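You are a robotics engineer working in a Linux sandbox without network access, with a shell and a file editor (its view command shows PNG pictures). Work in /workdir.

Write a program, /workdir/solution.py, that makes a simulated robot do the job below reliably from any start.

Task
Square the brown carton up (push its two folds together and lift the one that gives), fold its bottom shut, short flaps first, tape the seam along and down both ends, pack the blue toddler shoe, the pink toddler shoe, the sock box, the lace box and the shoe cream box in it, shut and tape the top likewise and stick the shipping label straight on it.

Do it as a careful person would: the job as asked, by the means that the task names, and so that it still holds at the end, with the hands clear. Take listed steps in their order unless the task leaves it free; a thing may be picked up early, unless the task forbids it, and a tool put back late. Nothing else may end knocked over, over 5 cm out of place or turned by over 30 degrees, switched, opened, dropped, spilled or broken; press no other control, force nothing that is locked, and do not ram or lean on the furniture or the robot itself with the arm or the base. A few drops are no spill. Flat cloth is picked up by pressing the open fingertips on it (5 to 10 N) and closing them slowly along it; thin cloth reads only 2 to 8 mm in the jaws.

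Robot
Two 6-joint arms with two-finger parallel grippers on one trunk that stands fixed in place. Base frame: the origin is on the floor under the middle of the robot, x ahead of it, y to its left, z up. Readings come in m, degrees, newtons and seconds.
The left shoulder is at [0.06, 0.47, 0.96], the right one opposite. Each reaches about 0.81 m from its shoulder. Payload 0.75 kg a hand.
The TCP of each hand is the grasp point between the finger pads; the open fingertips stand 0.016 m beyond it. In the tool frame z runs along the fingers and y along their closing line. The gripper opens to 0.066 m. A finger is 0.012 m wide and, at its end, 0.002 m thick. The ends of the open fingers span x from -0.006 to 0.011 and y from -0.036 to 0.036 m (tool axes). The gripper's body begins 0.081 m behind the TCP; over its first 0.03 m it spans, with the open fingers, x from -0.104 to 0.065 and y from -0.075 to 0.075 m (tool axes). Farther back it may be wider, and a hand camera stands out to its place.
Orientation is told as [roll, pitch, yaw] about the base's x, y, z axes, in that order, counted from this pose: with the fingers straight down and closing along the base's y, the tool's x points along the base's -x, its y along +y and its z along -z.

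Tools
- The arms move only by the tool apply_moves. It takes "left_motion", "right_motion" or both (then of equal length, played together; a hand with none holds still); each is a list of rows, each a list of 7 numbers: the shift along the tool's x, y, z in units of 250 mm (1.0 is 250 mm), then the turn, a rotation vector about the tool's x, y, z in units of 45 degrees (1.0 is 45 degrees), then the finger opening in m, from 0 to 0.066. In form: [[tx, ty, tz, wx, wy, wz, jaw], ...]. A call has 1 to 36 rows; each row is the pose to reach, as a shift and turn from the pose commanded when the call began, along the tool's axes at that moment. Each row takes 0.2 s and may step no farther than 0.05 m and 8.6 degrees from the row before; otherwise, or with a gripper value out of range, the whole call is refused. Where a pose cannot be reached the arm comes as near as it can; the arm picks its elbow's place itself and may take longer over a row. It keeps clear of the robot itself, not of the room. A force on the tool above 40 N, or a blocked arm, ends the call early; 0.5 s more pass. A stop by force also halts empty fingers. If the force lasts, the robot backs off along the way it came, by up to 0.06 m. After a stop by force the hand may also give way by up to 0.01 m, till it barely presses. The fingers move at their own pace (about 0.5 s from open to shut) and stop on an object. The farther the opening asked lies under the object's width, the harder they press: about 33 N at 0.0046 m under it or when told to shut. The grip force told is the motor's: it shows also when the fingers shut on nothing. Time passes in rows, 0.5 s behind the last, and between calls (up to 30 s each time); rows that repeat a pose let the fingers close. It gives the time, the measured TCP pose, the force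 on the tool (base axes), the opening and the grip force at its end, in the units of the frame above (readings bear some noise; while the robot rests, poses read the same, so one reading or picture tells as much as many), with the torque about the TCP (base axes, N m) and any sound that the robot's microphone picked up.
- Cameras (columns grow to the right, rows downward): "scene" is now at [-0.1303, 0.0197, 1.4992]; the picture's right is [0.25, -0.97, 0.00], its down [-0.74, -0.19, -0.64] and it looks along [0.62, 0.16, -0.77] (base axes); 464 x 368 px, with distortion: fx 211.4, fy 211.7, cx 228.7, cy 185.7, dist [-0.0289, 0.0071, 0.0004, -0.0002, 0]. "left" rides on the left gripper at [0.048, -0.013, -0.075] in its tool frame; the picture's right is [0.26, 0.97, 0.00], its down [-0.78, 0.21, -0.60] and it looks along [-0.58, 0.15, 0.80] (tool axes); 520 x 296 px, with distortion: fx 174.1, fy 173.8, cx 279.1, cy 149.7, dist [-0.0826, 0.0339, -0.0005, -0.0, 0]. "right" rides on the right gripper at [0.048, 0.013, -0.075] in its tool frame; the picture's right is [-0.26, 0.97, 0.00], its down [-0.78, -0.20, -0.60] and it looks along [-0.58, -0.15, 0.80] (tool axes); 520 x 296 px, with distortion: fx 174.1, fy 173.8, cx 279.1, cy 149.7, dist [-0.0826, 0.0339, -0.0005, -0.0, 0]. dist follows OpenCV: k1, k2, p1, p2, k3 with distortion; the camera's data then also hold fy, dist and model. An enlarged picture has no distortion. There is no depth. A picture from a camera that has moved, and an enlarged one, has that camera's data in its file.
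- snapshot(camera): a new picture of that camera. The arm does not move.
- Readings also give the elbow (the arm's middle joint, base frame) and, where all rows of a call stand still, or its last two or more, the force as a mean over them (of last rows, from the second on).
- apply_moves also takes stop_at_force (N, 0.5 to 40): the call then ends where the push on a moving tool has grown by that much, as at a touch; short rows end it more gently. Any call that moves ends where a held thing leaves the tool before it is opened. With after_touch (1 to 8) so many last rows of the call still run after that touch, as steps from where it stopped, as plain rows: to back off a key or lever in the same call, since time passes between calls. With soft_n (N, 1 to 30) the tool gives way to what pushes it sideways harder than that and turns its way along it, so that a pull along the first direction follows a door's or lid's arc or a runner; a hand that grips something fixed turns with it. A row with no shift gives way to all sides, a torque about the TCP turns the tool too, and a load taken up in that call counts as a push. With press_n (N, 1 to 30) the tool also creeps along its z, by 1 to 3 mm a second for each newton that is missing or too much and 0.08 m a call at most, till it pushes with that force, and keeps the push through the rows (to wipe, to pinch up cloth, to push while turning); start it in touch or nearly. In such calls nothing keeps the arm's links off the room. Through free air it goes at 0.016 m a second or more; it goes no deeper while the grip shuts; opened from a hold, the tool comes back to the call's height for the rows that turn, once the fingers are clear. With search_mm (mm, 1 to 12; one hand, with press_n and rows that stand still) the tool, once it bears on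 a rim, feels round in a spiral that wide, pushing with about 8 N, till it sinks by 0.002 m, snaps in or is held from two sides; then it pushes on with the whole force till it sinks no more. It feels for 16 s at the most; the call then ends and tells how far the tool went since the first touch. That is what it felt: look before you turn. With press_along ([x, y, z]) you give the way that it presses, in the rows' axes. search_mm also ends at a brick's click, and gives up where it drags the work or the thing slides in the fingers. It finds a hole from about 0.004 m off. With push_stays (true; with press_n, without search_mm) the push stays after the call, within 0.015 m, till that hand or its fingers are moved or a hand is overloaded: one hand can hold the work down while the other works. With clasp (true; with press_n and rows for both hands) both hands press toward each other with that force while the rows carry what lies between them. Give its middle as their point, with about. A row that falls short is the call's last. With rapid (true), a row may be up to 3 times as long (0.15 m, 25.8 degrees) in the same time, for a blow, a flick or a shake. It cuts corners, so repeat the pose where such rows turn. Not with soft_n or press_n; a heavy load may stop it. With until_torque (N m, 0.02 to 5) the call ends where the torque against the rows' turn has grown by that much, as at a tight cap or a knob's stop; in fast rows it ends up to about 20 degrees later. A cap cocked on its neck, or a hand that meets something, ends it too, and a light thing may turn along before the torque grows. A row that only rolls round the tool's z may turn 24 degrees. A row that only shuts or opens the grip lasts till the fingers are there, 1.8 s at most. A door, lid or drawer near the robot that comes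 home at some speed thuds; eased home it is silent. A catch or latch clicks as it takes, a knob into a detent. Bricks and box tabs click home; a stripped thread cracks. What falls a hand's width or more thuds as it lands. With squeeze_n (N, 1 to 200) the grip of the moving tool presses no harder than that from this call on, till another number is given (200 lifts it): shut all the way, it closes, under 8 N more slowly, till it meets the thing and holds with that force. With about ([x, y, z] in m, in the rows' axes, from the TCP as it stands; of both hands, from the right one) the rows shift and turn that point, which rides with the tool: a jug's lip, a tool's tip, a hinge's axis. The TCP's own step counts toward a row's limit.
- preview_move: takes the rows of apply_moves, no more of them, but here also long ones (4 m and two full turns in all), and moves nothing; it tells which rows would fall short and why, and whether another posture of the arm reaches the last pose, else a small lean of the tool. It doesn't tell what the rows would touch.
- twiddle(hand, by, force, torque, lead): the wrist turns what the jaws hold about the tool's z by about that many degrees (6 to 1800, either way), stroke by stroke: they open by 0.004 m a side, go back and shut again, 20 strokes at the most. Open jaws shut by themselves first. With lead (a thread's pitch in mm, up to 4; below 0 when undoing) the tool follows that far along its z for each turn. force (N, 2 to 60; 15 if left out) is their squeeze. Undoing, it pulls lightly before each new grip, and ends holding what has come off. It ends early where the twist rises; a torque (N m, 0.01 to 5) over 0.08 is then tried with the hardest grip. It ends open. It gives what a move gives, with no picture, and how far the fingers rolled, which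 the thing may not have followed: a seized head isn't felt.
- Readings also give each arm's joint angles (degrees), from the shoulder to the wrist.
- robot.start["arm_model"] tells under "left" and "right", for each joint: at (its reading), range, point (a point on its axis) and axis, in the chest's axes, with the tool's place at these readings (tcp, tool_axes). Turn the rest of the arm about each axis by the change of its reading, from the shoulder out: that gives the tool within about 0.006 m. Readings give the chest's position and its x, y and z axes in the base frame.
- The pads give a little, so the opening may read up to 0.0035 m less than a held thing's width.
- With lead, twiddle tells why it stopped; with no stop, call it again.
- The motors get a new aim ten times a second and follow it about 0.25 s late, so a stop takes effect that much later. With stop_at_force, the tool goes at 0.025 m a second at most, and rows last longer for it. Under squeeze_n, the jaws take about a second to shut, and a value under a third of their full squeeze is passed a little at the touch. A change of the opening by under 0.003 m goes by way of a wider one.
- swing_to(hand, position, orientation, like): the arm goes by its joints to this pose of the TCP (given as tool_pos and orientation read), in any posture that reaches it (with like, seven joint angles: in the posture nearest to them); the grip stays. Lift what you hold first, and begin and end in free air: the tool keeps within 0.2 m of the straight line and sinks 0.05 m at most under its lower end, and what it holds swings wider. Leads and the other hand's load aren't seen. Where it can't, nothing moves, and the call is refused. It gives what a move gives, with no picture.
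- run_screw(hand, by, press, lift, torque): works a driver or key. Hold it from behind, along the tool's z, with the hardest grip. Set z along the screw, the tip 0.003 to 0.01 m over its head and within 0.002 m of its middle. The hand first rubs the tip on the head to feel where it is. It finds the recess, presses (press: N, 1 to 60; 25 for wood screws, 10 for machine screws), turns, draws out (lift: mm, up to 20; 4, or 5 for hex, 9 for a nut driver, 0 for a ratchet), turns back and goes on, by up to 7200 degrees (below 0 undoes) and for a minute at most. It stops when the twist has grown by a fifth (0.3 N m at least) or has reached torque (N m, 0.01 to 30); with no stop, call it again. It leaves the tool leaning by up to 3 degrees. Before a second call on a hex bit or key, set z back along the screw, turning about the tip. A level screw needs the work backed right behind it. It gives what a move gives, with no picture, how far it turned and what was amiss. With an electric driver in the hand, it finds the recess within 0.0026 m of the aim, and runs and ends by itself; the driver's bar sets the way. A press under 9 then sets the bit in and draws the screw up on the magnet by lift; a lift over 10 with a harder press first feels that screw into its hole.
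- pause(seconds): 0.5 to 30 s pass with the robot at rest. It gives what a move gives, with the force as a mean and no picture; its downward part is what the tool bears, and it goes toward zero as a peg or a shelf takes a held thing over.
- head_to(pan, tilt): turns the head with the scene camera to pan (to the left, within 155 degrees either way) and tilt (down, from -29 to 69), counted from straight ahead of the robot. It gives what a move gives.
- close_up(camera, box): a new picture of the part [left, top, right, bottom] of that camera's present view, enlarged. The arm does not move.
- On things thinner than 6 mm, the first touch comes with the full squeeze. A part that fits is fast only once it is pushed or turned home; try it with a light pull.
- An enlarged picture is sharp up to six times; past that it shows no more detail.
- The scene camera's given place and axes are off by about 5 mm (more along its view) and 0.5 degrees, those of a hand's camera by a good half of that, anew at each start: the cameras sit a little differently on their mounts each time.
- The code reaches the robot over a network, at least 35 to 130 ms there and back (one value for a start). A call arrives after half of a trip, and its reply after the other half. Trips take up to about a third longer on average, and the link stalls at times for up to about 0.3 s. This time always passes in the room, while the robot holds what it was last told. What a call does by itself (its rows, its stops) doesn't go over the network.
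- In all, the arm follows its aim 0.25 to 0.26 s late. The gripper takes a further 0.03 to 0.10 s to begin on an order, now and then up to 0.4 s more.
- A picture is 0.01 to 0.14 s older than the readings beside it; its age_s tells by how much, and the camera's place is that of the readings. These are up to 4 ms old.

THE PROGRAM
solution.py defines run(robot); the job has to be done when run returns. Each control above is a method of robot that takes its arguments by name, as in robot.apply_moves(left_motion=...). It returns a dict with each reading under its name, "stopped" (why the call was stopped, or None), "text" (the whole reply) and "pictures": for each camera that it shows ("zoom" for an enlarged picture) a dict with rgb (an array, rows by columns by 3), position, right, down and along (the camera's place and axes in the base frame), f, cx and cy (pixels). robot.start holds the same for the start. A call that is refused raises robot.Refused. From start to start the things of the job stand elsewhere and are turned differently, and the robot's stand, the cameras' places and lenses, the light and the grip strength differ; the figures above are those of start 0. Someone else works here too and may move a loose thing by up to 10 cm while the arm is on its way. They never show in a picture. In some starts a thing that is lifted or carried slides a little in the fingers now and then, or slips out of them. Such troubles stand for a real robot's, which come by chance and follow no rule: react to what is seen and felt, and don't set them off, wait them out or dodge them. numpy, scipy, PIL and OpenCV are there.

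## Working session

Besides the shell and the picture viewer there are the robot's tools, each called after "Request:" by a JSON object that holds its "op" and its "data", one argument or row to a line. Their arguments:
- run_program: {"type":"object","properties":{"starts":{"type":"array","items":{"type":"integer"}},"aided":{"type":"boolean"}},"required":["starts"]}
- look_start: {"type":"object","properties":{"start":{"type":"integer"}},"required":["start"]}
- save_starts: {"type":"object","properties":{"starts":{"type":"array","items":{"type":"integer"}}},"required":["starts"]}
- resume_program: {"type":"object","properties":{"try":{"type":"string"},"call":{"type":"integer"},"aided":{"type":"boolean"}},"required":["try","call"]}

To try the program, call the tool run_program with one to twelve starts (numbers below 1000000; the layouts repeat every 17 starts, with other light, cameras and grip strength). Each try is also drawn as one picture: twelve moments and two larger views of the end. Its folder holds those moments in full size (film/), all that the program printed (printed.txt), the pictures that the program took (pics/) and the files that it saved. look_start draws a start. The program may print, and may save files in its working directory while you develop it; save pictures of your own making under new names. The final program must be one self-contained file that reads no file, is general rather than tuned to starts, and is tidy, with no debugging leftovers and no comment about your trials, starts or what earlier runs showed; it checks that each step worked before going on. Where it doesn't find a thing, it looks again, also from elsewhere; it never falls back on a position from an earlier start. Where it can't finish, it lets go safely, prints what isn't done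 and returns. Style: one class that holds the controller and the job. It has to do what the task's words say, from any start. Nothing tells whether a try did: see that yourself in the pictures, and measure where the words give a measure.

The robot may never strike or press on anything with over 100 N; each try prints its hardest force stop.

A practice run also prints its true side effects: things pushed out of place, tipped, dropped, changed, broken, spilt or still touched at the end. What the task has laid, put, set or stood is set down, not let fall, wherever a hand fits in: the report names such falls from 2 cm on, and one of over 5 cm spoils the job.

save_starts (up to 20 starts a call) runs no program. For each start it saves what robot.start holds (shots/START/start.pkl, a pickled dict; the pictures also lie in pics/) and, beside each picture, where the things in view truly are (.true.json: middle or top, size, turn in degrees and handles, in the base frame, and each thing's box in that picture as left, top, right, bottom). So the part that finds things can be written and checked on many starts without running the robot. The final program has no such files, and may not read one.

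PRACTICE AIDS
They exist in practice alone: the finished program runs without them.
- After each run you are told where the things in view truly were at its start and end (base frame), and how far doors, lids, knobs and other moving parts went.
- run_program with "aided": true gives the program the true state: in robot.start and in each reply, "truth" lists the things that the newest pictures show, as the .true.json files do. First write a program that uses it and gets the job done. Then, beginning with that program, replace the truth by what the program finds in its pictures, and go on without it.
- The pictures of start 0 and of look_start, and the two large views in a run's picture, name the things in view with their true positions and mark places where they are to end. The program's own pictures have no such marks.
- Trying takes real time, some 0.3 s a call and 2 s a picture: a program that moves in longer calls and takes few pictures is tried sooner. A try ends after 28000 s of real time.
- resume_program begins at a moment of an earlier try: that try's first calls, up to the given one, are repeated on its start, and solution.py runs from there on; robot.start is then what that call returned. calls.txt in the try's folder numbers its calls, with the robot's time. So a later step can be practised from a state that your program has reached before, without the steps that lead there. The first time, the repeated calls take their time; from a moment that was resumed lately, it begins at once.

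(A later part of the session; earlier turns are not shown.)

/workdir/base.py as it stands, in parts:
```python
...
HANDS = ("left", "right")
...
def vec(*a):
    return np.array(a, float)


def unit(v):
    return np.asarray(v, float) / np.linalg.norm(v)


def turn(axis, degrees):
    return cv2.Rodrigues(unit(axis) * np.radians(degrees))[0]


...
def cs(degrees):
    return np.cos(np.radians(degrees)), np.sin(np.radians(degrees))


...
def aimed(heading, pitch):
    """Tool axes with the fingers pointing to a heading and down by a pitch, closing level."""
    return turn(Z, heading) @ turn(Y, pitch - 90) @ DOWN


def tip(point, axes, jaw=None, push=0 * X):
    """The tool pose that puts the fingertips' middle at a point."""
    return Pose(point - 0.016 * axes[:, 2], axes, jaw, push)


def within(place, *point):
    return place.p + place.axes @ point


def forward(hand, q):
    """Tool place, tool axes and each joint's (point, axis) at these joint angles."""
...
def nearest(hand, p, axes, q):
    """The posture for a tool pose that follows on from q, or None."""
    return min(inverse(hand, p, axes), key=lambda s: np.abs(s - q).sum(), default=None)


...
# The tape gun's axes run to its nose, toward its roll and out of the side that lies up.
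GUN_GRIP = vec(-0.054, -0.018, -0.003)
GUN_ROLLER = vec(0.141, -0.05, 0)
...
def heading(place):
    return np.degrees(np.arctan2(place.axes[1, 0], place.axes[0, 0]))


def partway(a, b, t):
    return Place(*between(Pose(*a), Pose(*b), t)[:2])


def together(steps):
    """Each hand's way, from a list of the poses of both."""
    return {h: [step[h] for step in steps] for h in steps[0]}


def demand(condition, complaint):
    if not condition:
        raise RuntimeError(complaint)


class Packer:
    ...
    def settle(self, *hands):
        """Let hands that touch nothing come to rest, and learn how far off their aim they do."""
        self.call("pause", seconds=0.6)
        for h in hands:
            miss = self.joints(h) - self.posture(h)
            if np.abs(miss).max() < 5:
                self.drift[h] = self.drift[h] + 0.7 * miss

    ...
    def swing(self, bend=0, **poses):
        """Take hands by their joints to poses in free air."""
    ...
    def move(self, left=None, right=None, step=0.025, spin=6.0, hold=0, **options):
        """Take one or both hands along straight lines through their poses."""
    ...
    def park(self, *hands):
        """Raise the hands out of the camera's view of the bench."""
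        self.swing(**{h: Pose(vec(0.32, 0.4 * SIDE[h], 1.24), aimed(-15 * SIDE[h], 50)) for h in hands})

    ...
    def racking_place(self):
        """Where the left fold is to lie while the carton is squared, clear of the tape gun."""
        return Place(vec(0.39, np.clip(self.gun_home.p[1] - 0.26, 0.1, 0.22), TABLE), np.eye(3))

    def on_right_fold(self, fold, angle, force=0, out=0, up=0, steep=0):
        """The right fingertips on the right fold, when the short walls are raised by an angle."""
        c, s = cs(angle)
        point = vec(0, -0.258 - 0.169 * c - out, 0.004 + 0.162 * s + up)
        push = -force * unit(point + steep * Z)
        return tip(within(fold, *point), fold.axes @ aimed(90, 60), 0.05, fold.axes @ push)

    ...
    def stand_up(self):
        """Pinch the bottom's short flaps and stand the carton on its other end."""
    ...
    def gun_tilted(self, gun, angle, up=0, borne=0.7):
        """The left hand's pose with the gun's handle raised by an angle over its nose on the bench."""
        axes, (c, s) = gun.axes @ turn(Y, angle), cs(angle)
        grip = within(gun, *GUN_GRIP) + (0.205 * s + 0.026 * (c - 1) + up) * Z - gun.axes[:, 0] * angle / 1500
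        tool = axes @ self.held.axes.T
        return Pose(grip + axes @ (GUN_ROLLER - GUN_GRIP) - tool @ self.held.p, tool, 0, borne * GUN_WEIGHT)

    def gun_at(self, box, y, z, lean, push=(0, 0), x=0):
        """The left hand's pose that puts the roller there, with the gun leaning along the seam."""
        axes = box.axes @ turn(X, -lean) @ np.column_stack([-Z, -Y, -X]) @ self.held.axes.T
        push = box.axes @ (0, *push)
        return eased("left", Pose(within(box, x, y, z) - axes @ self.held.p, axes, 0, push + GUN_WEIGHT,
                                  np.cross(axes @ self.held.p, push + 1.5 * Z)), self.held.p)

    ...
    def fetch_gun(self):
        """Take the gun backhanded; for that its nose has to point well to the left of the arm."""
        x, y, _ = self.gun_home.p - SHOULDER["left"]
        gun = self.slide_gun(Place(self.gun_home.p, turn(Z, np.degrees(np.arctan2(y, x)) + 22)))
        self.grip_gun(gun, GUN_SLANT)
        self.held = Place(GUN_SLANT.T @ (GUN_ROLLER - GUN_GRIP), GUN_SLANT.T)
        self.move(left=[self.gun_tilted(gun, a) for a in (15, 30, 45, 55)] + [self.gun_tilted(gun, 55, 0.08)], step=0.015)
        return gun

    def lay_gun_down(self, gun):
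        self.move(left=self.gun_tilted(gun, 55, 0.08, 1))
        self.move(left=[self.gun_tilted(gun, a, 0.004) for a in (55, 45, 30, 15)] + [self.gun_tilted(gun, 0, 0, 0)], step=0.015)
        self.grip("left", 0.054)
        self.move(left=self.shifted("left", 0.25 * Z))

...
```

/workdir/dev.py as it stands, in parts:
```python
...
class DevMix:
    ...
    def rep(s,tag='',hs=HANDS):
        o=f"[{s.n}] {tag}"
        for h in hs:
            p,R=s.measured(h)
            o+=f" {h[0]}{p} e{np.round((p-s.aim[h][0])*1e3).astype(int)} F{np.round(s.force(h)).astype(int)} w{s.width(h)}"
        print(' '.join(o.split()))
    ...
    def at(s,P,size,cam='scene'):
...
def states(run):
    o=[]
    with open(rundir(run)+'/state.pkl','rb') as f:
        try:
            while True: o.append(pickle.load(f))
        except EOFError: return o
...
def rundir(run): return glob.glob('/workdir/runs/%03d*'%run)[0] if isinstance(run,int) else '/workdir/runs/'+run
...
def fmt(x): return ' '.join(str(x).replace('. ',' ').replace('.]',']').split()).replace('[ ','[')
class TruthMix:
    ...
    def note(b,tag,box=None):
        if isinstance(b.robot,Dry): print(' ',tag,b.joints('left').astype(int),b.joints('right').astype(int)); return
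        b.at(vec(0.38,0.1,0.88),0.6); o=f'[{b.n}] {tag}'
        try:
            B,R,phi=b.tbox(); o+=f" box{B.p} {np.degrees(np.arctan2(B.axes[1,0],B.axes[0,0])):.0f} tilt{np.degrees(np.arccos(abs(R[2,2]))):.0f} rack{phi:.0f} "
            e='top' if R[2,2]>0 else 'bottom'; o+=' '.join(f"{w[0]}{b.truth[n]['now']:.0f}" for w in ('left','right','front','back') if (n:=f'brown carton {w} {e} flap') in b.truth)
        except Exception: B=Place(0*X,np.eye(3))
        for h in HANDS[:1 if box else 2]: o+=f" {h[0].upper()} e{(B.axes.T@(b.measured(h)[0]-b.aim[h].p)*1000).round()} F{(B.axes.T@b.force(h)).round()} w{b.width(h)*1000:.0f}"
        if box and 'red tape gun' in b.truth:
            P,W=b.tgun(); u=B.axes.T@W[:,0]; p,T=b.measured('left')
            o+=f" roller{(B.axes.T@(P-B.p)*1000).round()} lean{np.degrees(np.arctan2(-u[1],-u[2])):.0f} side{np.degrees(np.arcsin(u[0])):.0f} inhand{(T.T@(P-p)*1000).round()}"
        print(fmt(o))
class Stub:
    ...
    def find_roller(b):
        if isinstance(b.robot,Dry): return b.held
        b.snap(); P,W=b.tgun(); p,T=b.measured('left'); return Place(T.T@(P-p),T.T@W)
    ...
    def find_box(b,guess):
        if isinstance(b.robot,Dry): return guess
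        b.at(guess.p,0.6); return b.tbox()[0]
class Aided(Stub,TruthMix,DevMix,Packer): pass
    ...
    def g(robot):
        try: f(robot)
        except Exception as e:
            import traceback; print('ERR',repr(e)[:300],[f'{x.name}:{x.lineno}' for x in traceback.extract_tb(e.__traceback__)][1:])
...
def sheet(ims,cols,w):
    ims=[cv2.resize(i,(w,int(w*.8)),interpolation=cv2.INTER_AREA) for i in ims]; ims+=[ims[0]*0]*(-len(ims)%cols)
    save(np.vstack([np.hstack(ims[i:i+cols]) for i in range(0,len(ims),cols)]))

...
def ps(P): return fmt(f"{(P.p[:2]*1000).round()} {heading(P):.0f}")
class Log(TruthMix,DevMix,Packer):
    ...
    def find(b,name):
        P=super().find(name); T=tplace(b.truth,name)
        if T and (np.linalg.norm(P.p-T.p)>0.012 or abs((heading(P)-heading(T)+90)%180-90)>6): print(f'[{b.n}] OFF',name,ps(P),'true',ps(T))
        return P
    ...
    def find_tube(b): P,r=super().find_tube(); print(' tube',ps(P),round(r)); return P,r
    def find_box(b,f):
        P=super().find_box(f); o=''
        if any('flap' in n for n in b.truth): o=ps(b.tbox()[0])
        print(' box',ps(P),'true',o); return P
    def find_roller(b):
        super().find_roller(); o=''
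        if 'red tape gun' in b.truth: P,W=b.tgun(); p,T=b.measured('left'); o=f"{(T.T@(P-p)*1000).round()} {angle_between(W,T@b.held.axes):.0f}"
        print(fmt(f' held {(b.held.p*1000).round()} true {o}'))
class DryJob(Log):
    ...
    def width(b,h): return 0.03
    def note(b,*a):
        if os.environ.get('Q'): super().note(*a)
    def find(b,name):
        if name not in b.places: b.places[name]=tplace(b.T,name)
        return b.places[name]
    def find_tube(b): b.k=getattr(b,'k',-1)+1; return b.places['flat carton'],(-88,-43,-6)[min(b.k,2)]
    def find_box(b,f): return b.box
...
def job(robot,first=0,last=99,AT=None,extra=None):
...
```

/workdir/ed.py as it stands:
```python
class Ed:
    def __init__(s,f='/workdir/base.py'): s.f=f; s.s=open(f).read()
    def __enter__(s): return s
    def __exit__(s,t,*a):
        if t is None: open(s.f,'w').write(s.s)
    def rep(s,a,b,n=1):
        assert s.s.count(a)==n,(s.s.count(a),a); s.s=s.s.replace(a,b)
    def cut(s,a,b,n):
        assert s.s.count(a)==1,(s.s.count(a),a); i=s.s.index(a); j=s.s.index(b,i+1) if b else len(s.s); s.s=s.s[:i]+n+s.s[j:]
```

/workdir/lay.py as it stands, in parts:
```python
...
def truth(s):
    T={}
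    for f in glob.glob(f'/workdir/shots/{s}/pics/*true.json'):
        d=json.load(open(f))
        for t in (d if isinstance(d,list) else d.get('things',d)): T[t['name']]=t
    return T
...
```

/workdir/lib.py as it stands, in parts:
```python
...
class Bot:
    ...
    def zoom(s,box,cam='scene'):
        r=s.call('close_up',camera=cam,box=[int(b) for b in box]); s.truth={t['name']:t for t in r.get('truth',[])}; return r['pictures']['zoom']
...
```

```bash
cd /workdir && export OMP_NUM_THREADS=1 && python3 - <<'E'
from ed import Ed
with Ed() as e:
    e.cut("    def on_right_fold(","    def stand_up(",'''    def on_folds(self, fold, angle, force=0, out=0, up=0):
        """The fingertips on both folds, with the short walls raised by an angle; past square the left fold is lifted."""
        (c, s), tilt, pitch = cs(angle), turn(X, max(0, angle - 93) / 2), min(80, 128 - angle)
        left = tilt @ (0, 0.264 + out, 0.01 * cs(pitch)[0] - 0.001)
        right = tilt @ (0, -0.169 * c - out, 0.004 + 0.162 * s)
        edge = vec(np.clip(0.3 - within(fold, 0, -0.427, 0)[0], 0, 0.028), -0.258, up)
        return {"left": tip(within(fold, *edge + left), fold.axes @ tilt @ aimed(-90, pitch), 0.044,
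                            force * fold.axes @ (0, -0.85, -0.17)),
                "right": tip(within(fold, *edge + right), fold.axes @ aimed(90, 60), 0.044,
                             force * fold.axes @ unit(left - right))}

    def square_up(self):
        """Push the folds together, lift the right one and go well past square, since the board springs back."""
        def go(*way, **options):
            self.move(**together([self.on_folds(*w) for w in way]), **options)
            self.note("folds")

        self.park(*HANDS)
        (fold, rack), goal = self.find_tube(), self.racking_place()
        start = 90 + rack
        if start < 10:
            fold, start = self.find("flat carton"), 0
        self.swing(**self.on_folds(fold, start, 0, 0.014, 0.12))
        self.move(**self.on_folds(fold, start, 0, 0.014, 0.03))
        self.settle(*HANDS)
        go((fold, start, 0, 0.014), (fold, start), step=0.006)
        opening = ((0, 0, 12), (0, 8, 20), (0, 20, 24), (0.1, 32, 16), (0.2, 42, 9))
        go((fold, start, 5), *[(partway(fold, goal, t), a, force) for t, a, force in opening if a >= start], step=0.006)
        angle = max(start, 42)
        go(*[(partway(fold, goal, t), angle, 7) for t in (0.4, 0.7, 1)], step=0.012)
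        self.places["flat carton"] = goal
        go(*[(goal, a, 6) for a in np.linspace(angle, 93, 4)], step=0.012)
        go(*[(goal, a, 6) for a in (102, 111, 120)], step=0.012)
        go((goal, 130, 6), (goal, 138, 8), step=0.012, hold=3)
        go((goal, 125, 2), (goal, 110, 1), (goal, 93), step=0.012)
        go((goal, 80), (goal, 75, 0, 0.01), (goal, 70, 0, 0.04, 0.03), (goal, 60, 0, 0.06, 0.2), step=0.015)
        demand(self.find_tube()[1] > -13, "the carton is not square")

''')
E
python3 dryall.py | cut -c1-230 | grep ERR; cat > solution.py <<'E'
import sys
sys.path.insert(0,'/workdir')
from dev import *
def run(robot): job(robot,2,99,('076_start14',200))
E
grep -n "^200 \|^233 " runs/076_start*/calls.txt
```

```text
0: ERR square the carton up the carton is not square ['square_up:855'] moves 5
1: ERR square the carton up the carton is not square ['square_up:855'] moves 4
2: ERR square the carton up the carton is not square ['square_up:855'] moves 2
3: ERR square the carton up the carton is not square ['square_up:855'] moves 2
4: ERR square the carton up the carton is not square ['square_up:855'] moves 2
5: ERR square the carton up the carton is not square ['square_up:855'] moves 3
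6: ERR square the carton up the carton is not square ['square_up:855'] moves 2
7: ERR square the carton up the carton is not square ['square_up:855'] moves 2
8: ERR square the carton up the carton is not square ['square_up:855'] moves 2
9: ERR square the carton up the carton is not square ['square_up:855'] moves 1
10: ERR square the carton up the carton is not square ['square_up:855'] moves 1
11: ERR square the carton up the carton is not square ['square_up:855'] moves 2
12: ERR square the carton up the carton is not square ['square_up:855'] moves 2
13: ERR square the carton up the carton is not square ['square_up:855'] moves 2
14: ERR square the carton up the carton is not square ['square_up:855'] moves 1
15: ERR square the carton up the carton is not square ['square_up:855'] moves 2
16: ERR square the carton up the carton is not square ['square_up:855'] moves 2
runs/076_start14/calls.txt:200:200 385.0 s close_up
runs/076_start4/calls.txt:200:200 393.4 s close_up
runs/076_start4/calls.txt:233:233 441.2 s close_up
```

Request:
{"op": "resume_program", "data": {
  "try": "076_start14",
  "call": 200,
  "aided": true
}}

```text
start 14: the program ran to its end; ended at 594 s after 108 calls; force stops 0; side effects: pk carton back bottom is still touched; pk gun is still touched; picture: runs/078_start14/film.png
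truly, at the start (base frame, m): blue toddler shoe middle [0.444, -0.457, 0.781], turned 1.0 degrees; brown carton inside top [0.405, 0.13, 0.828], turned -90.0 degrees; pink toddler shoe middle [0.594, -0.331, 0.781], turned -108.0 degrees; sock box middle [0.459, -0.301, 0.756], turned 68.0 degrees; lace box middle [0.327, -0.352, 0.752], turned -81.0 degrees; shoe cream box middle [0.485, -0.392, 0.757], turned -89.0 degrees; shipping label middle [0.685, 0.235, 0.815], turned -90.0 degrees; brown carton back bottom flap middle [0.356, -0.04, 0.752], turned to 0.0 degrees (shut 90.0, open 0.0); brown carton front bottom flap middle [0.356, 0.13, 0.742], turned to 0.0 degrees (shut 90.0, open 0.0); brown carton right wall middle [0.455, -0.08, 0.745], turned to 2.0 degrees (shut 90.0, open 0.0); brown carton right bottom flap middle [0.36, -0.08, 0.745], turned to -0.0 degrees (shut 90.0, open 0.0); brown carton left bottom flap middle [0.36, 0.17, 0.749], turned to 0.0 degrees (shut 90.0, open 0.0); brown carton back wall middle [0.455, -0.04, 0.752], turned to 178.0 degrees (shut 90.0, open 0.0); brown carton left wall middle [0.455, 0.17, 0.749], turned to 2.0 degrees (shut 90.0, open 0.0); brown carton back top flap middle [0.554, -0.04, 0.752], turned to 0.0 degrees (shut 90.0, open 0.0); brown carton front top flap middle [0.554, 0.13, 0.742], turned to 0.0 degrees (shut 90.0, open 0.0)
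truly, at the end (base frame, m): brown carton middle [0.312, 0.146, 0.881], turned -135.0 degrees; blue toddler shoe middle [0.444, -0.457, 0.781], turned 1.0 degrees; brown carton inside top [0.372, 0.084, 0.931], turned -135.0 degrees; pink toddler shoe middle [0.594, -0.331, 0.781], turned -108.0 degrees; sock box middle [0.577, -0.49, 0.756], turned 170.0 degrees; lace box middle [0.327, -0.352, 0.752], turned -81.0 degrees; shoe cream box middle [0.485, -0.392, 0.757], turned -89.0 degrees; shipping label middle [0.685, 0.235, 0.815], turned -90.0 degrees; brown carton back bottom flap middle [0.404, 0.054, 0.937], turned to 90.0 degrees (shut 90.0, open 0.0); brown carton back wall middle [0.434, 0.023, 0.881], turned to 89.6 degrees (shut 90.0, open 0.0); brown carton right bottom flap middle [0.313, 0.026, 0.933], turned to 89.7 degrees (shut 90.0, open 0.0); brown carton front bottom flap middle [0.341, 0.116, 0.946], turned to 77.9 degrees (shut 90.0, open 0.0); red tape gun middle [0.324, 0.012, 1.104], turned -95.0 degrees; brown carton left bottom flap middle [0.433, 0.143, 0.933], turned to 89.7 degrees (shut 90.0, open 0.0); brown carton right wall middle [0.283, -0.005, 0.881], turned to 90.4 degrees (shut 90.0, open 0.0); brown carton left wall middle [0.463, 0.173, 0.881], turned to 90.4 degrees (shut 90.0, open 0.0)
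truly, parts that move: brown carton back bottom flap turns from 90 (shut) to 0 (open) degrees: 0 at the start, -0.2 to 90.3 on the way, 90 at the end; brown carton front bottom flap turns from 90 (shut) to 0 (open) degrees: 0 at the start, 0 to 90.3 on the way, 77.9 at the end; brown carton right wall turns from 90 (shut) to 0 (open) degrees: 2 at the start, 2 to 135 on the way, 90.4 at the end; brown carton right bottom flap turns from 90 (shut) to 0 (open) degrees: -0 at the start, -6 to 104.8 on the way, 89.7 at the end; brown carton left bottom flap turns from 90 (shut) to 0 (open) degrees: 0 at the start, -5.7 to 103.2 on the way, 89.7 at the end; brown carton back wall turns from 90 (shut) to 0 (open) degrees: 178 at the start, 45 to 178 on the way, 89.6 at the end; brown carton left wall turns from 90 (shut) to 0 (open) degrees: 2 at the start, 2 to 135 on the way, 90.4 at the end; brown carton back top flap turns from 90 (shut) to 0 (open) degrees: 0 at the start, 0 to 6.7 on the way, 1.3 at the end
ERR RuntimeError('stopped in row 31 (left hand): the arm was blocked; the commanded pose is now the measured one') ['tape:1071', 'roll:1054', 'move:503', 'demand:408'] 308
```

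```bash
cd /workdir && cat > lg <<'E'
#!/bin/bash
# lg RUN [lines]
for d in /workdir/runs/$(printf %03d $1)*; do echo $(basename $d); cut -c1-190 $d/log.txt | tail -${2:-60}; done
E
chmod +x lg; ./lg 78
```

```text
078_start14
== 2 square the carton up @201
 tube [448 261] -0 -85
[206] OFF flat carton [443 258] 1 true [455 256] 0
[213] folds box[0.455 0.045 0.804] 0 tilt90 rack2 l0 b0 L e[1 4 2] F[-2 2 2] w44 R e[3 0 1] F[-5 -2 3] w44
[215] folds box[0.446 0.051 0.855] -2 tilt90 rack39 l0 r-0 f0 L e[5 3 2] F[-0 8 -0] w44 R e[-4 7 -2] F[0 -8 -2] w44
[217] folds box[0.401 -0.038 0.856] -2 tilt90 rack40 l0 L e[3 0 2] F[-4 9 4] w44 R e[-3 5 -1] F[3 -2 -1] w44
[219] folds box[0.399 0.033 0.89 ] -0 tilt89 rack95 l0 r-0 L e[-1 -2 3] F[3 5 4] w43 R e[1 8 8] F[-0 -4 7] w44
[221] folds box[0.391 0.047 0.914] 1 tilt89 rack125 l0 r-0 L e[-11 -7 -3] F[3 -1 -5] w44 R e[-5 11 5] F[-2 -2 4] w44
[223] folds box[0.4 0.055 0.928] -0 tilt90 rack135 l0 r-0 L e[-2 5 -11] F[3 11 -8] w44 R e[2 4 9] F[-6 -16 10] w44
[225] folds box[0.397 0.027 0.89 ] -1 tilt90 rack92 l0 r-0 L e[-2 -2 3] F[-3 2 2] w44 R e[-1 -3 -3] F[2 3 -1] w44
[227] folds box[0.397 0.006 0.884] -2 tilt90 rack78 l0 b0 L e[0 3 0] F[-1 1 -2] w44 R e[0 -0 -0] F[-0 -0 -2] w44
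 tube [393 152] -1 -12
== 3 stand it on end @228
 tube [393 152] -1 -12
[234] pinch box[0.402 0.002 0.887] -2 tilt89 rack86 l0 L e[4 -1 3] F[-0 5 2] w2 R e[4 -1 3] F[-1 -0 2] w3
[237] stood box[0.35 0.026 0.939] -9 tilt0 rack88 l-1 r-1 f1 b-0 L e[2 4 5] F[-5 4 2] w2 R e[1 3 7] F[6 7 6] w2
== 4 slide @239
 box [346 27] -10 true [350 27] -9
 box [358 92] -48 true [363 90] -47
== 5 shut @252
[257] shorts box[0.371 0.097 0.939] -44 tilt0 rack92 l103 r101 f1 b-0 L e[0 -3 2] F[-0 1 11] w65 R e[0 4 2] F[-1 3 7] w0
[259] rolled box[0.378 0.091 0.938] -44 tilt0 rack92 l99 r105 f38 b-0 L e[-3 -3 4] F[-10 -1 8] w65 R e[7 4 -1] F[2 0 6] w0
[265] half box[0.374 0.083 0.939] -45 tilt0 rack90 l99 r86 f36 b42 L e[-1 -6 5] F[-8 -2 9] w65 R e[12 2 -1] F[8 -1 2] w0
[267] shut box[0.375 0.083 0.939] -45 tilt0 rack90 l98 r90 f36 b90 L e[-1 -6 4] F[-4 -1 8] w65 R e[-4 1 7] F[-1 3 16] w0
[273] half box[0.379 0.078 0.938] -45 tilt0 rack90 l90 r90 f29 b90 L e[0 -2 3] F[-6 -0 2] w0 R e[1 1 6] F[0 0 16] w0
[275] shut box[0.373 0.084 0.939] -45 tilt0 rack90 l90 r90 f90 b90 L e[3 -4 8] F[1 1 15] w0 R e[1 1 7] F[-1 1 15] w0
== 6 tape @278
 glance [-0 3] 2 [0.72 0.05]
[292] roll box[0.373 0.084 0.938] -45 tilt0 rack90 l90 r90 f90 b90 L e[-2 1 -1] F[5 3 -2] w22 roller[-37 210 14] lean9 side8 inhand[156 48 145]
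held [157 38 142] true [156 49 145] 1
 box [368 86] -46 true [373 84] -45
[297] roll box[0.373 0.084 0.938] -45 tilt0 rack90 l90 r90 f90 b90 L e[-1 -6 12] F[-3 3 -5] w22 roller[-3 -157 4] lean-46 side2 inhand[161 45 144]
held [161 44 145] true [162 44 144] 1
[301] roll box[0.373 0.084 0.938] -45 tilt0 rack90 l90 r90 f90 b90 L e[2 2 1] F[5 -12 -4] w22 roller[1 -142 -50] lean-44 side2 inhand[160 38 147]
!! 302 heard rip
[303] roll box[0.373 0.084 0.938] -45 tilt0 rack90 l90 r90 f90 b90 L e[4 2 0] F[0 -3 -6] w22 roller[3 -141 -6] lean-39 side1 inhand[160 36 147]
!! 305 heard snap, rip
[306] roll box[0.373 0.084 0.938] -45 tilt0 rack90 l90 r90 f90 b90 L e[-4 -20 3] F[5 -9 2] w22 roller[-5 -110 13] lean4 side-0 inhand[162 39 148]
!! 307 heard rip
STOP 308 stopped in row 31 (left hand): the arm was blocked; the commanded pose is now the measured
ERR RuntimeError('stopped in row 31 (left hand): the arm was blocked; the commanded pose is now the measured one') ['tape:1071', 'roll:1054', 'move:503', 'demand:408']
```

```bash
cd /workdir && cat > zs.py <<'E'
from dev import *
# zs.py RUN[_startS] cols width a:b | i,j,k  (indices into the zoom pictures)
r=sys.argv[1]; fs=sorted(glob.glob(rundir(int(r) if r.isdigit() else r)+'/pics/*zoom.png'),key=lambda f:int(os.path.basename(f).split('_')[0]))
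a=sys.argv[4]; fs=eval(f'fs[{a}]') if ':' in a else [fs[int(i)] for i in a.split(',')]
fs+=[sorted(glob.glob(os.path.dirname(fs[0])+'/../film/*'))[int(i)] for i in sys.argv[5:]]
sheet([cv2.imread(f)[...,::-1] for f in fs],int(sys.argv[2]),int(sys.argv[3]))
E
ls runs/078_start14/film; python3 zs.py 78 3 520 -8,-5,-3,-2,-1 -1; tail -12 runs/078_start14/calls.txt
```

```text
00_0s.png
01_22s.png
02_53s.png
03_83s.png
04_110s.png
05_145s.png
06_190s.png
07_245s.png
08_315s.png
09_400s.png
10_497s.png
11_594s.png
297 563.6 s close_up
298 564.8 s pause
299 564.9 s close_up
300 568.4 s apply_moves
301 568.5 s close_up
302 572.0 s apply_moves
303 572.0 s close_up
304 580.0 s apply_moves
305 583.2 s apply_moves
306 583.3 s close_up
307 586.9 s apply_moves
308 593.7 s apply_moves
```

View /workdir/pics/a.png

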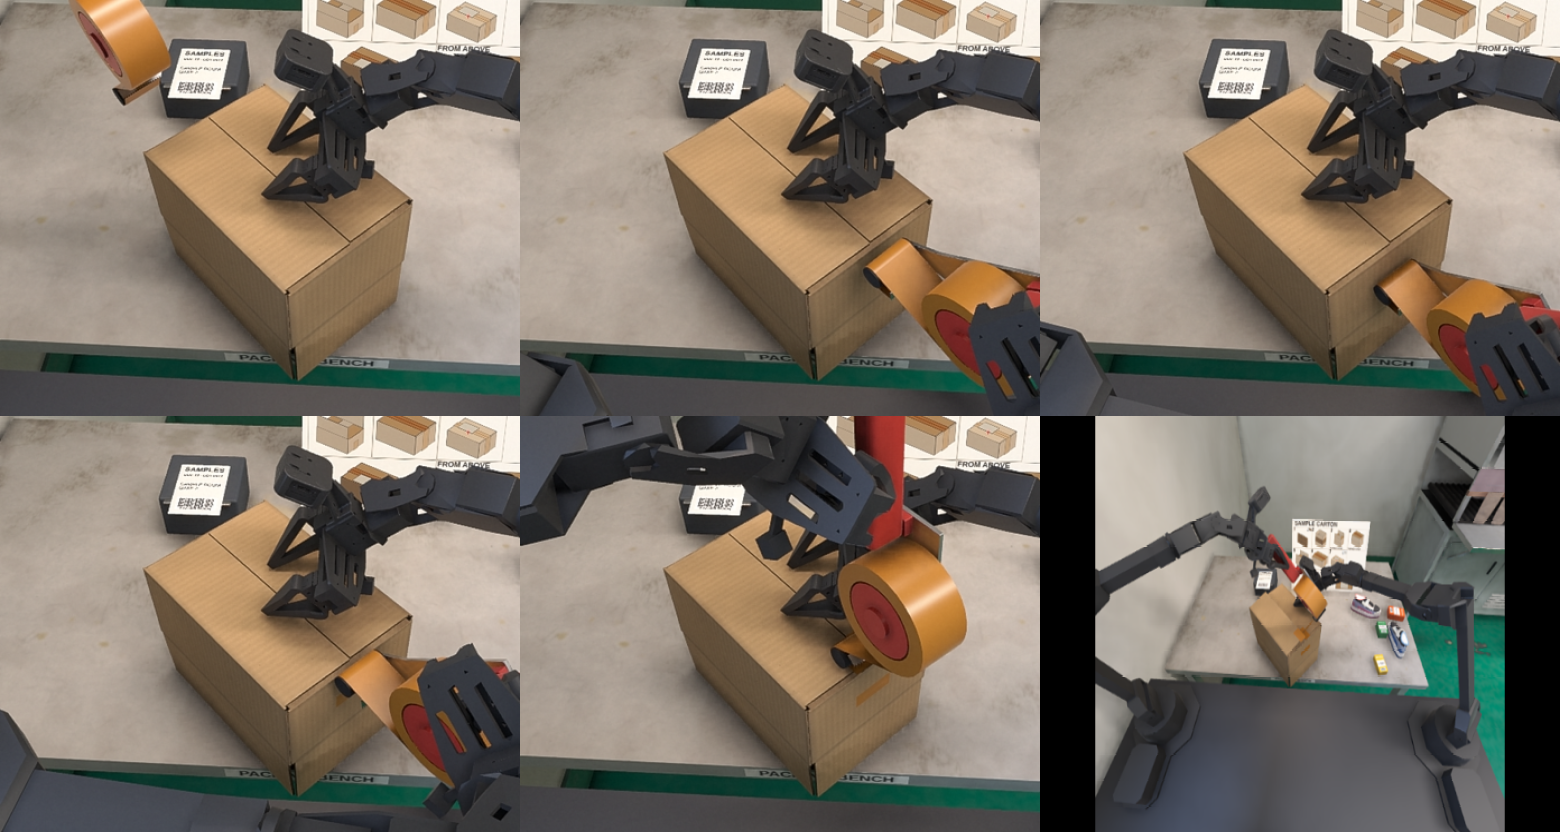

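```bash
cd /workdir && python3 - <<'E'
from dev import *
S=states(78)
for t,d,r in S[-4:]:
    q=np.delete(r['left_joint angles'],2)+d['offset']['left']; p,A=forward('left',q)[:2]; a=d['aim']['left']
    print(t,fmt(q.round()),fmt(nearest('left',a[0],a[1],q).round()),r['left_wrist_force'],r['left_wrist_torque'],r['left_gripper_width'],r['right_wrist_force'],fmt(d['box'].axes.T@(p+A@d['held'].p-d['box'].p)),fmt(d['drift']['left'].round(1)))
print(r['text'][:400])
E
cut -c1-170 runs/054*/printed.txt | head -40; cat exp54.py | sed -n 5,30p | cut -c1-260
```

```text
580.0 [83 9 73 -40 62 44] [82 9 74 -38 61 43] [-0.1, -7.1, 2.4] [0.29, -0.22, 0.05] 0.0216 [0.8, 0.4, 13.9] [0.001 -0.108 0.015] [-0.4 -0.5 0.1 1.1 -0.1 -0.6]
583.2 [74 1 82 -25 51 38] [71 0 83 -25 51 36] [-2.5, -9.8, 1.7] [-0.47, 0.4, -0.16] 0.0218 [2.3, 2.9, 13.2] [-0.001 -0.103 0.015] [-0.4 -0.5 0.1 1.1 -0.1 -0.6]
586.9 [73 1 83 -25 51 37] [71 0 83 -25 51 36] [-0.3, -6.9, -1.8] [-0.33, 0.15, -0.25] 0.0227 [1.2, 4.2, 17.0] [-0.001 -0.087 0.011] [-0.4 -0.5 0.1 1.1 -0.1 -0.6]
593.7 [49 -6 93 25 45 -1] [34 -5 93 34 47 -11] [0.2, -1.5, 1.2] [-0.3, -0.04, -0.23] 0.0235 [-0.5, -0.9, -1.5] [-0.017 -0.084 0.006] [-0.4 -0.5 0.1 1.1 -0.1 -0.6]
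time_s: 593.7
left_tool_pos: [0.3338, 0.0649, 1.1646]
left_orientation: [-31.3, -47.5, -28.0]
left_wrist_force: [0.2, -1.5, 1.2]
left_wrist_torque: [-0.3, -0.04, -0.23]
left_gripper_width: 0.0235
left_finger_force: 27.6
left_joint angles: [50.2, -5.4, 0.0, 92.4, 21.5, 41.6, -1.3]
left_elbow: [0.0799, 0.4459, 1.2639]
right_tool_pos: [0.4124, 0.0374, 0.9561]
right_orientation: [0.0, -51.6, 92.0]
rig
[96] l[0.449 0.393 0.764] e[-1 3 -2] F[-3 0 3] w0.0227 r[0.379 0.119 0.956] e[0 0 7] F[ 1 1 11] w0.0659
[96]  c[0.357 0.112 0.881] yaw-44 ax[ 0.  0. -1.] bbf=90 bw=92 fbf=90 lbf=90 rbf=90 rw=88
[98] tilt roller[0.535 0.369 0.763] u[ 0.52 0.1 -0.85] w[0.84 0.14 0.53] inhand[168. 44. 95.] [-50. 7. 169.] fit0
[99] lift roller[0.534 0.372 0.837] u[ 0.5 0.11 -0.86] w[0.84 0.18 0.52] inhand[169. 43. 95.] [-51. 4. 170.] fit1
[   8.   18.   82.   10.  104. -155.]
[100] up roller[-70 219 33] lean8 side2 inhand[158 47 101] e[ 0 2 -2] F[ 3 4 -2] M[ 0.1 -0 -0.1] w0.0218 box[0 0 0] [90.3, 89.8]
[102] over roller[ -3 -164 -28] lean-36 side1 inhand[162 45 102] e[ 2 -0 -3] F[-4 7 -6] M[-0.2 -0 0 ] w0.0218 box[ 1 -0 0] [90.3, 89.7]
[105] pre roller[ -2 -159 -59] lean-50 side-1 inhand[162 46 102] e[-0 -0 -4] F[-4 8 -5] M[-0.3 -0 -0 ] w0.0218 box[ 1 -0 0] [90.3, 89.7]
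[101.  48.  56. -70.  80.  48.]
[106] touch roller[ -2 -141 -64] lean-50 side-1 inhand[162 45 102] e[ 0 -1 -10] F[ 5 -9 -6] M[-0.2 0.1 0.1] w0.0218 box[ 1 -0 0] [90.3, 89.7]
!! 108 heard rip
[108] 4 roller[ -2 -142 -53] lean-50 side-1 inhand[162 41 102] e[ 1 0 -10] F[ 1 -5 -8] M[-0.7 -0.1 -0.1] w0.0218 box[ 1 0 -0] [90.3, 89.7]
[110] 5 roller[ -4 -142 -43] lean-49 side-1 inhand[164 39 101] e[ 1 1 -10] F[ 1 -5 -8] M[-0.8 -0.1 -0.2] w0.0221 box[ 1 0 -0] [90.3, 89.7]
!! 112 heard rip
[112] 5 roller[ -2 -143 -32] lean-49 side-1 inhand[164 37 102] e[ 3 0 -10] F[-1 -4 -8] M[-0.7 -0.1 -0.1] w0.0221 box[ 1 0 -0] [90.3, 89.7]
[114] 5 roller[ -2 -142 -20] lean-49 side-1 inhand[164 38 102] e[ 2 1 -10] F[-1 -5 -7] M[-0.7 -0.1 -0.1] w0.0221 box[ 1 0 -0] [90.3, 89.7]
[114] l[ 0.145 -0.116 1.019] e[ 2 -1 -10] F[-4 -3 -8] w0.0221 r[0.378 0.119 0.956] e[-1 0 7] F[ 1 2 13] w0.0659
[114]  c[0.358 0.111 0.881] yaw-44 ax[ 0.  0. -1.] bbf=90 bw=92 fbf=90 lbf=90 rbf=90 rw=88
!! 115 heard rip
[117] edge roller[ -5 -109 20] lean-14 side-2 inhand[163 43 98] e[ 2 -1 -5] F[ 5 -5 -2] M[ 0 -0 0] w0.0218 box[-0 -0 0] [90.3, 89.7]
!! 118 heard rip
[118] top roller[ -1 -89 12] lean1 side-1 inhand[159 43 100] e[-0 -7 -4] F[ 3 -6 3] M[-0.1 -0 -0 ] w0.0218 box[-0 -0 0] [90.3, 90.1]
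!! 119 heard rip
!! 121 heard rip, rip, rip, rip
[121] top roller[ 3 8 13] lean20 side-0 inhand[156 44 104] e[-1 3 -3] F[ 2 -1 1] M[0 0.1 0 ] w0.0218 box[1 0 0] [90.3, 90.1]
!! 122 heard rip, rip, rip, rip, rip
[123] top roller[ -1 138 3] lean54 side-1 inhand[155 45 101] e[-3 7 -9] F[-3 -2 -4] M[ 0.2 -0.1 0.1] w0.0216 box[1 0 0] [90.3, 90.1]
[125] hop roller[ -1 152 5] lean73 side-2 inhand[154 44 99] e[ 0 -2 -3] F[-5 -5 -4] M[ 0.5 0 -0 ] w0.0218 box[ 1 0 -0] [90.3, 90.1]
[ -7.  30.  83.  83.  80. -34.]
!! 126 heard rip
[127] 3 roller[ 1 141 -10] lean73 side-2 inhand[154 43 99] e[ 4 -7 -2] F[ 0 2 -1] M[0.4 0 0 ] w0.0218 box[ 1 -0 -0] [90.3, 90.1]
!! 129 heard rip
[129] 5 roller[ -0 141 -25] lean73 side-2 inhand[154 45 98] e[ 4 -8 -3] F[-0 4 -2] M[ 0.5 0.1 -0.2] w0.0218 box[ 1 -0 -0] [90.3, 90.1]
[131] 6 roller[ -2 141 -40] lean72 side-3 inhand[155 47 97] e[ 4 -8 -3] F[ 0 6 -2] M[ 0.6 -0 -0.2] w0.0218 box[ 1 -0 -0] [90.3, 90.1]
!! 133 heard rip
[134] 6 roller[ -1 141 -52] lean72 side-2 inhand[154 47 98] e[ 4 -8 -3] F[ 1 6 -2] M[ 0.6 0 -0.2] w0.0218 box[ 1 -0 -0] [90.3, 90.1]
[135] 62 roller[ -4 141 -55] lean63 side-3 inhand[155 49 96] e[ 4 -7 -8] F[ 4 7 -6] M[ 0.3 -0.1 -0 ] w0.0218 box[ 1 -0 -0] [90.3, 90.1]
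[136] 52 roller[ -4 142 -54] lean53 side-3 inhand[156 50 97] e[ 2 -6 -7] F[ 5 8 -5] M[ 0.5 -0 -0.1] w0.0218 box[ 1 -0 -0] [90.3, 90.1]
[137] 42 roller[ -4 140 -54] lean43 side-3 inhand[157 49 98] e[ 3 -6 -6] F[ 4 7 -5] M[ 0.5 -0.2 -0.1] w0.0221 box[ 1 -0 -0] [90.3, 90.1]
!! 138 heard snap
def run(robot):
    b=Dev(robot); b.restore(*AT)
    c,A=b.see('',0); top=c+0.0573*Z; gun,see=b.gunkit(c,A)
    K=turn(Y,-30)@turn(Z,180)@DOWN; G=turn(Z,16); H=b.aim['left'].p; W=3.5*Z; b.snap()
    up=lambda a,dz=0:Pose(H+Z*(0.205*cs(a)[1]+0.026*(cs(a)[0]-1)+dz)-G[:,0]*a/1500,G@turn(Y,a)@K,0,W*0.7)
    b.move(left=[up(a) for a in (15,30,45,55)],step=0.015); b.tg('tilt')
    b.move(left=up(55,0.08),step=0.015); b.tg('lift'); print(b.joints('left').round())
    b.move(left=gun(0.2,0.03,10,x=-0.08))
    b.held=see('up',p=0)
    L=-50; b.move(right=b.shifted('right',0,push=-15*Z))
    b.move(left=[gun(0.05,0.035,0,x=-0.12),gun(-0.1,0.035,-10,x=-0.1),gun(-0.16,0.035,-20),gun(-0.165,-0.02,-35)]); b.held=see('over',p=0)
    b.move(left=gun(-0.16,-0.055,L)); b.held=see('pre',size=0.6); print(b.joints('left').round())
    b.move(left=gun(-0.141,-0.055,L),step=0.005); see('touch',p=0)
    z=-0.055
    for F in (4,5,5,5):
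        b.move(left=gun(-0.141,z,L,F=(F,0)),step=0.005); z+=0.012
        b.move(left=gun(-0.141,z,L,F=(F,0)),step=0.005); see(F,p=0)
    c,A=b.see('',0); top=c+0.0573*Z; gun,see=b.gunkit(c,A)
    b.move(left=[gun(-0.141,0.005,-48,F=(3,0)),gun(-0.138,0.02,-40,F=(1,0)),gun(-0.105,0.024,-15)],step=0.004,spin=4); see('edge')
    b.move(left=[gun(-0.105,0.0125,-10,F=(0,-5)),gun(-0.08,0.0125,0,F=(1,-6))],step=0.005); see('top',p=0)
    b.move(right=[b.shifted('right',0.02*Z,push=0*Z),tip(top+A@vec(0.06,0.0,0.02),aimed(95,40),0)]); b.move(right=tip(top+A@vec(0.065,0.0,0),aimed(95,40),0,-15*Z))
    for y,l in ((0,20),(0.12,55)):
        b.move(left=gun(y,0.012,l,F=(1,-6)),step=0.006); see('top',p=0)
    b.move(left=[gun(0.13,0.016,60),gun(0.143,0.016,65),gun(0.146,0.005,72)],step=0.004,spin=4); see('hop',y=0.15,size=0.35); print(b.joints('left').round())
    z=0
    for F in (3,5,6,6):
```

```bash
cd /workdir && python3 - <<'E'
import cv2
im=cv2.imread('runs/078_start14/film.png'); print(im.shape); h=im.shape[0]
cv2.imwrite('pics/a.png',im[int(h*0.55):])
E
ls runs/078_start14/pics | tail -4
```

```text
(1000, 1280, 3)
346_zoom.json
346_zoom.png
349_zoom.json
349_zoom.png
```

View /workdir/pics/a.png

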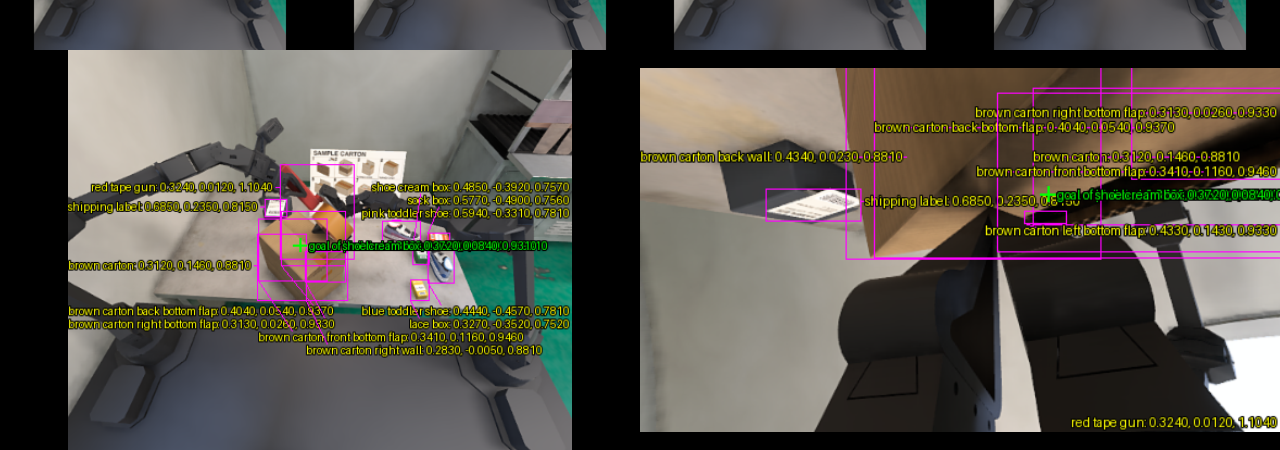

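```bash
cd /workdir && export OMP_NUM_THREADS=1
cut -c1-150 runs/068*/printed.txt | head -24; python3 - <<'E'
from dev import *
for t,d,r in states(78):
    if 530<t<558 and r.get('truth'):
        T={x['name']:x for x in r['truth']}
        if 'red tape gun' not in T: continue
        q=np.delete(r['left_joint angles'],2)+d['offset']['left']; p,A=forward('left',q)[:2]; g=T['red tape gun']
        print(t,fmt(q.round()),fmt(p),fmt(d['aim']['left'][0]),g['centre'],g['yaw'],g['tilt'],r['left_gripper_width'],fmt(np.round(r['left_wrist_force'])),ps(d['places']['tape gun']))
print(d['offset'],d['mount'])
E
```

```text
[257] shorts box[0.406 0.093 0.855] -47 tilt0 rack88 l98 r105 f0 b-0 L e[6 -1 7] F[1 -2 7] w66 R e[-1 1 -1] F[-1 1 7] w0
[259] rolled box[0.412 0.088 0.855] -51 tilt0 rack88 l98 r105 f0 b40 L e[0 8 6] F[-12 -3 7] w66 R e[3 1 -2] F[-0 1 8] w0
[264] half box[0.413 0.087 0.855] -51 tilt0 rack88 l97 r89 f36 b40 L e[1 7 7] F[-10 -1 7] w66 R e[12 2 -5] F[9 1 3] w0
[266] shut box[0.413 0.087 0.855] -51 tilt0 rack88 l97 r90 f90 b40 L e[2 7 6] F[-7 0 6] w66 R e[-5 0 7] F[-0 2 15] w0
[271] half box[0.413 0.087 0.855] -51 tilt0 rack88 l90 r90 f90 b36 L e[4 0 6] F[-8 -1 1] w0 R e[-4 1 6] F[-1 1 17] w0
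[273] shut box[0.413 0.087 0.855] -51 tilt0 rack88 l90 r90 f90 b90 L e[8 -0 9] F[2 0 13] w0 R e[-4 1 6] F[-1 1 16] w0
[277] held box[0.412 0.087 0.855] -51 tilt0 rack88 l90 r90 f90 b90 L e[3 3 6] F[1 -1 -1] w0 R e[-1 0 8] F[0 4 14] w66
[286] roll box[0.412 0.087 0.855] -51 tilt0 rack88 l90 r90 f90 b90 L e[5 -0 2] F[4 5 -3] w22 roller[-64 216 44] lean8 side-0 inhand[153 45 96]
[289] roll box[0.412 0.087 0.855] -51 tilt0 rack88 l90 r90 f90 b90 L e[0 -2 2] F[0 -1 -2] w22 roller[0 -159 -10] lean-28 side1 inhand[157 44 96]
!! 291 heard rip
[292] roll box[0.412 0.087 0.855] -51 tilt0 rack88 l90 r90 f90 b90 L e[2 1 -1] F[5 -9 -6] w22 roller[6 -143 -54] lean-26 side1 inhand[156 38 99]
!! 293 heard rip
[294] roll box[0.412 0.087 0.855] -51 tilt0 rack88 l90 r90 f90 b90 L e[4 8 1] F[-3 0 -4] w23 roller[3 -140 -14] lean-37 side-0 inhand[159 29 98]
!! 295 heard rip
[297] roll box[0.412 0.087 0.855] -51 tilt0 rack88 l90 r90 f90 b90 L e[-2 -24 0] F[7 -9 -2] w22 roller[5 -112 12] lean3 side1 inhand[154 38 101]
!! 298 heard rip
!! 299 heard rip, rip, rip, rip
!! 300 heard rip, rip, rip, rip, rip
[301] roll box[0.413 0.087 0.855] -51 tilt0 rack88 l90 r90 f90 b90 L e[1 4 3] F[-4 -4 -1] w22 roller[12 122 13] lean51 side2 inhand[148 44 104]
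!! 302 heard rip
[303] roll box[0.413 0.087 0.855] -51 tilt0 rack88 l90 r90 f90 b90 L e[12 -9 6] F[-4 -2 -2] w22 roller[12 141 -51] lean69 side-1 inhand[147 53 96]
!! 304 heard snap, rip, snap
[305] roll box[0.413 0.087 0.855] -51 tilt0 rack88 l90 r90 f90 b90 L e[5 -0 8] F[5 7 -3] w22 roller[10 152 -44] lean19 side1 inhand[150 56 99]
[307] roll box[0.413 0.087 0.855] -51 tilt0 rack88 l90 r90 f90 b90 L e[4 3 3] F[5 3 -3] w22 roller[-68 213 34] lean8 side2 inhand[150 52 103]
540.4 [23 12 136 -69 16 -82] [0.415 0.374 0.814] [0.417 0.384 0.816] [0.474, 0.409, 0.769] 10.0 0 0.054 [1 -1 1] [467 411] 11
541.6 [23 12 136 -70 16 -82] [0.415 0.374 0.814] [0.417 0.384 0.816] [0.474, 0.409, 0.769] 10.0 0 0.054 [0 0 2] [467 411] 11
543.6 [23 21 136 -104 16 -46] [0.417 0.378 0.768] [0.417 0.384 0.766] [0.474, 0.409, 0.769] 10.0 0 0.054 [-0 -0 2] [467 411] 11
544.6 [23 21 136 -104 16 -46] [0.419 0.38 0.768] [0.417 0.384 0.766] [0.476, 0.405, 0.769] 11.0 0 0.0223 [-0 -0 3] [467 411] 11
550.1 [10 12 90 10 103 -160] [0.38 0.378 1.001] [0.381 0.377 1.003] [0.413, 0.395, 0.935] 2.0 63 0.0216 [0 -0 -7] [467 411] 11
555.1 [8 -12 103 53 53 -54] [0.455 0.287 1.165] [0.455 0.285 1.166] [0.458, 0.256, 1.097] -91.0 99 0.0216 [6 -1 -2] [467 411] 11
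556.5 [8 -12 103 53 52 -54] [0.455 0.288 1.165] [0.455 0.285 1.166] [0.458, 0.257, 1.097] -91.0 99 0.0216 [5 0 -1] [467 411] 11
{'left': array([-1.571, -0.355,  0.215,  3.355,  3.426,  0.   ]), 'right': array([ 0.311, -0.138,  0.241,  0.337,  0.834,  0.   ])} [ 6.447  3.17  -7.843 -0.591 -0.602 -0.441]
```

```bash
cd /workdir && export OMP_NUM_THREADS=1 && python3 - <<'E'
from ed import Ed
with Ed() as e:
    e.rep("go((goal, 80), (goal, 75, 0, 0.01), (goal, 70, 0, 0.04, 0.03), (goal, 60, 0, 0.06, 0.2), step=0.015)","go((goal, 85, 0, 0.004), (goal, 85, 0, 0.04, 0.03), (goal, 80, 0, 0.07, 0.2), step=0.015)")
    e.rep("GUN_GRIP = vec(-0.054, -0.018, -0.003)","GUN_GRIP = vec(-0.05, -0.018, -0.01)")
    e.rep("for a in (15, 30, 45, 55)] + [self.gun_tilted(gun, 55, 0.08)]","for a in (15, 30, 45, 58, 70)] + [self.gun_tilted(gun, 70, 0.05)]")
    e.rep("self.gun_tilted(gun, 55, 0.08, 1)","self.gun_tilted(gun, 70, 0.05, 1)")
    e.rep("for a in (55, 45, 30, 15)]","for a in (70, 58, 45, 30, 15)]")
    e.rep("(0.205 * s + 0.026 * (c - 1) + up)","(0.2 * s + 0.019 * (c - 1) + up)")
with Ed('dev.py') as e:
    e.rep("(-88,-43,-6)[min(b.k,2)]","(-88,-6)[min(b.k,1)]")
    e.rep("inhand{(T.T@(P-p)*1000).round()}\"\n        print(fmt(o))","inhand{(T.T@(P-p)*1000).round()} M{(B.axes.T@b.reading['left_wrist_torque'])[0]:.2f} w{b.width('left')*1000:.1f}\"\n        print(fmt(o))")
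    e.rep("""o+=f" box{B.p} {np.degrees(np.arctan2(B.axes[1,0],B.axes[0,0])):.0f} tilt{np.degrees(np.arccos(abs(R[2,2]))):.0f} rack{phi:.0f} "
            e='top' if R[2,2]>0 else 'bottom'; o+=' '.join(f"{w[0]}{b.truth[n]['now']:.0f}" for w in ('left','right','front','back') if (n:=f'brown carton {w} {e} flap') in b.truth)""",
    """t=f" box{(B.p*1000).round()} {heading(B):.0f} tilt{np.degrees(np.arccos(abs(R[2,2]))):.0f} rack{phi:.0f} "
            e='top' if R[2,2]>0 else 'bottom'; t+=' '.join(f"{w[0]}{b.truth[n]['now']:.0f}" for w in ('left','right','front','back') if (n:=f'brown carton {w} {e} flap') in b.truth)
            o+=t*(t!=getattr(b,'lastt','')); b.lastt=t""")
E
python3 dryall.py | cut -c1-230 | grep ERR; cat > solution.py <<'E'
import sys
sys.path.insert(0,'/workdir')
from dev import *
def extra(b):
    def roll(*way, step=0.005):
        b.move(left=[b.gun_at(box, *w) for w in way], step=step, spin=4 if step < 0.01 else 6); b.note("roll", box)
    gun, box = b.fetch_gun(), b.box; b.note('lift',box)
    roll((0.2, 0.03, 10, (0, 0), -0.08), step=0.025)
    b.find_roller(); box = b.find_box(90)
    roll((0.05, 0.035, 0, (0, 0), -0.12), (-0.1, 0.035, -10, (0, 0), -0.1), (-0.16, 0.035, -20), step=0.025)
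    for F,x in ((6,0.055),(8,0),(10,-0.055)):
        L=-50; print('F',F)
        roll((-0.158,-0.02,L,(0,0),x),step=0.025); b.find_roller()
        roll((-0.152,-0.06,L,(0,0),x),(-0.141,-0.06,L,(0,0),x),(-0.141,-0.06,L,(F,0),x))
        for z in (-0.035,-0.01): roll((-0.141,z,L,(F,0),x))
        roll((-0.141,-0.01,L,(0,0),x),(-0.16,0.06,-30,(0,0),x))
        roll((-0.16,0.13,-20,(0,0),x)); b.at(within(box,0,-0.13,-0.02),0.3)
def run(robot): job(robot,99,99,(78,278),extra)
E
```

```text
(no output)
```

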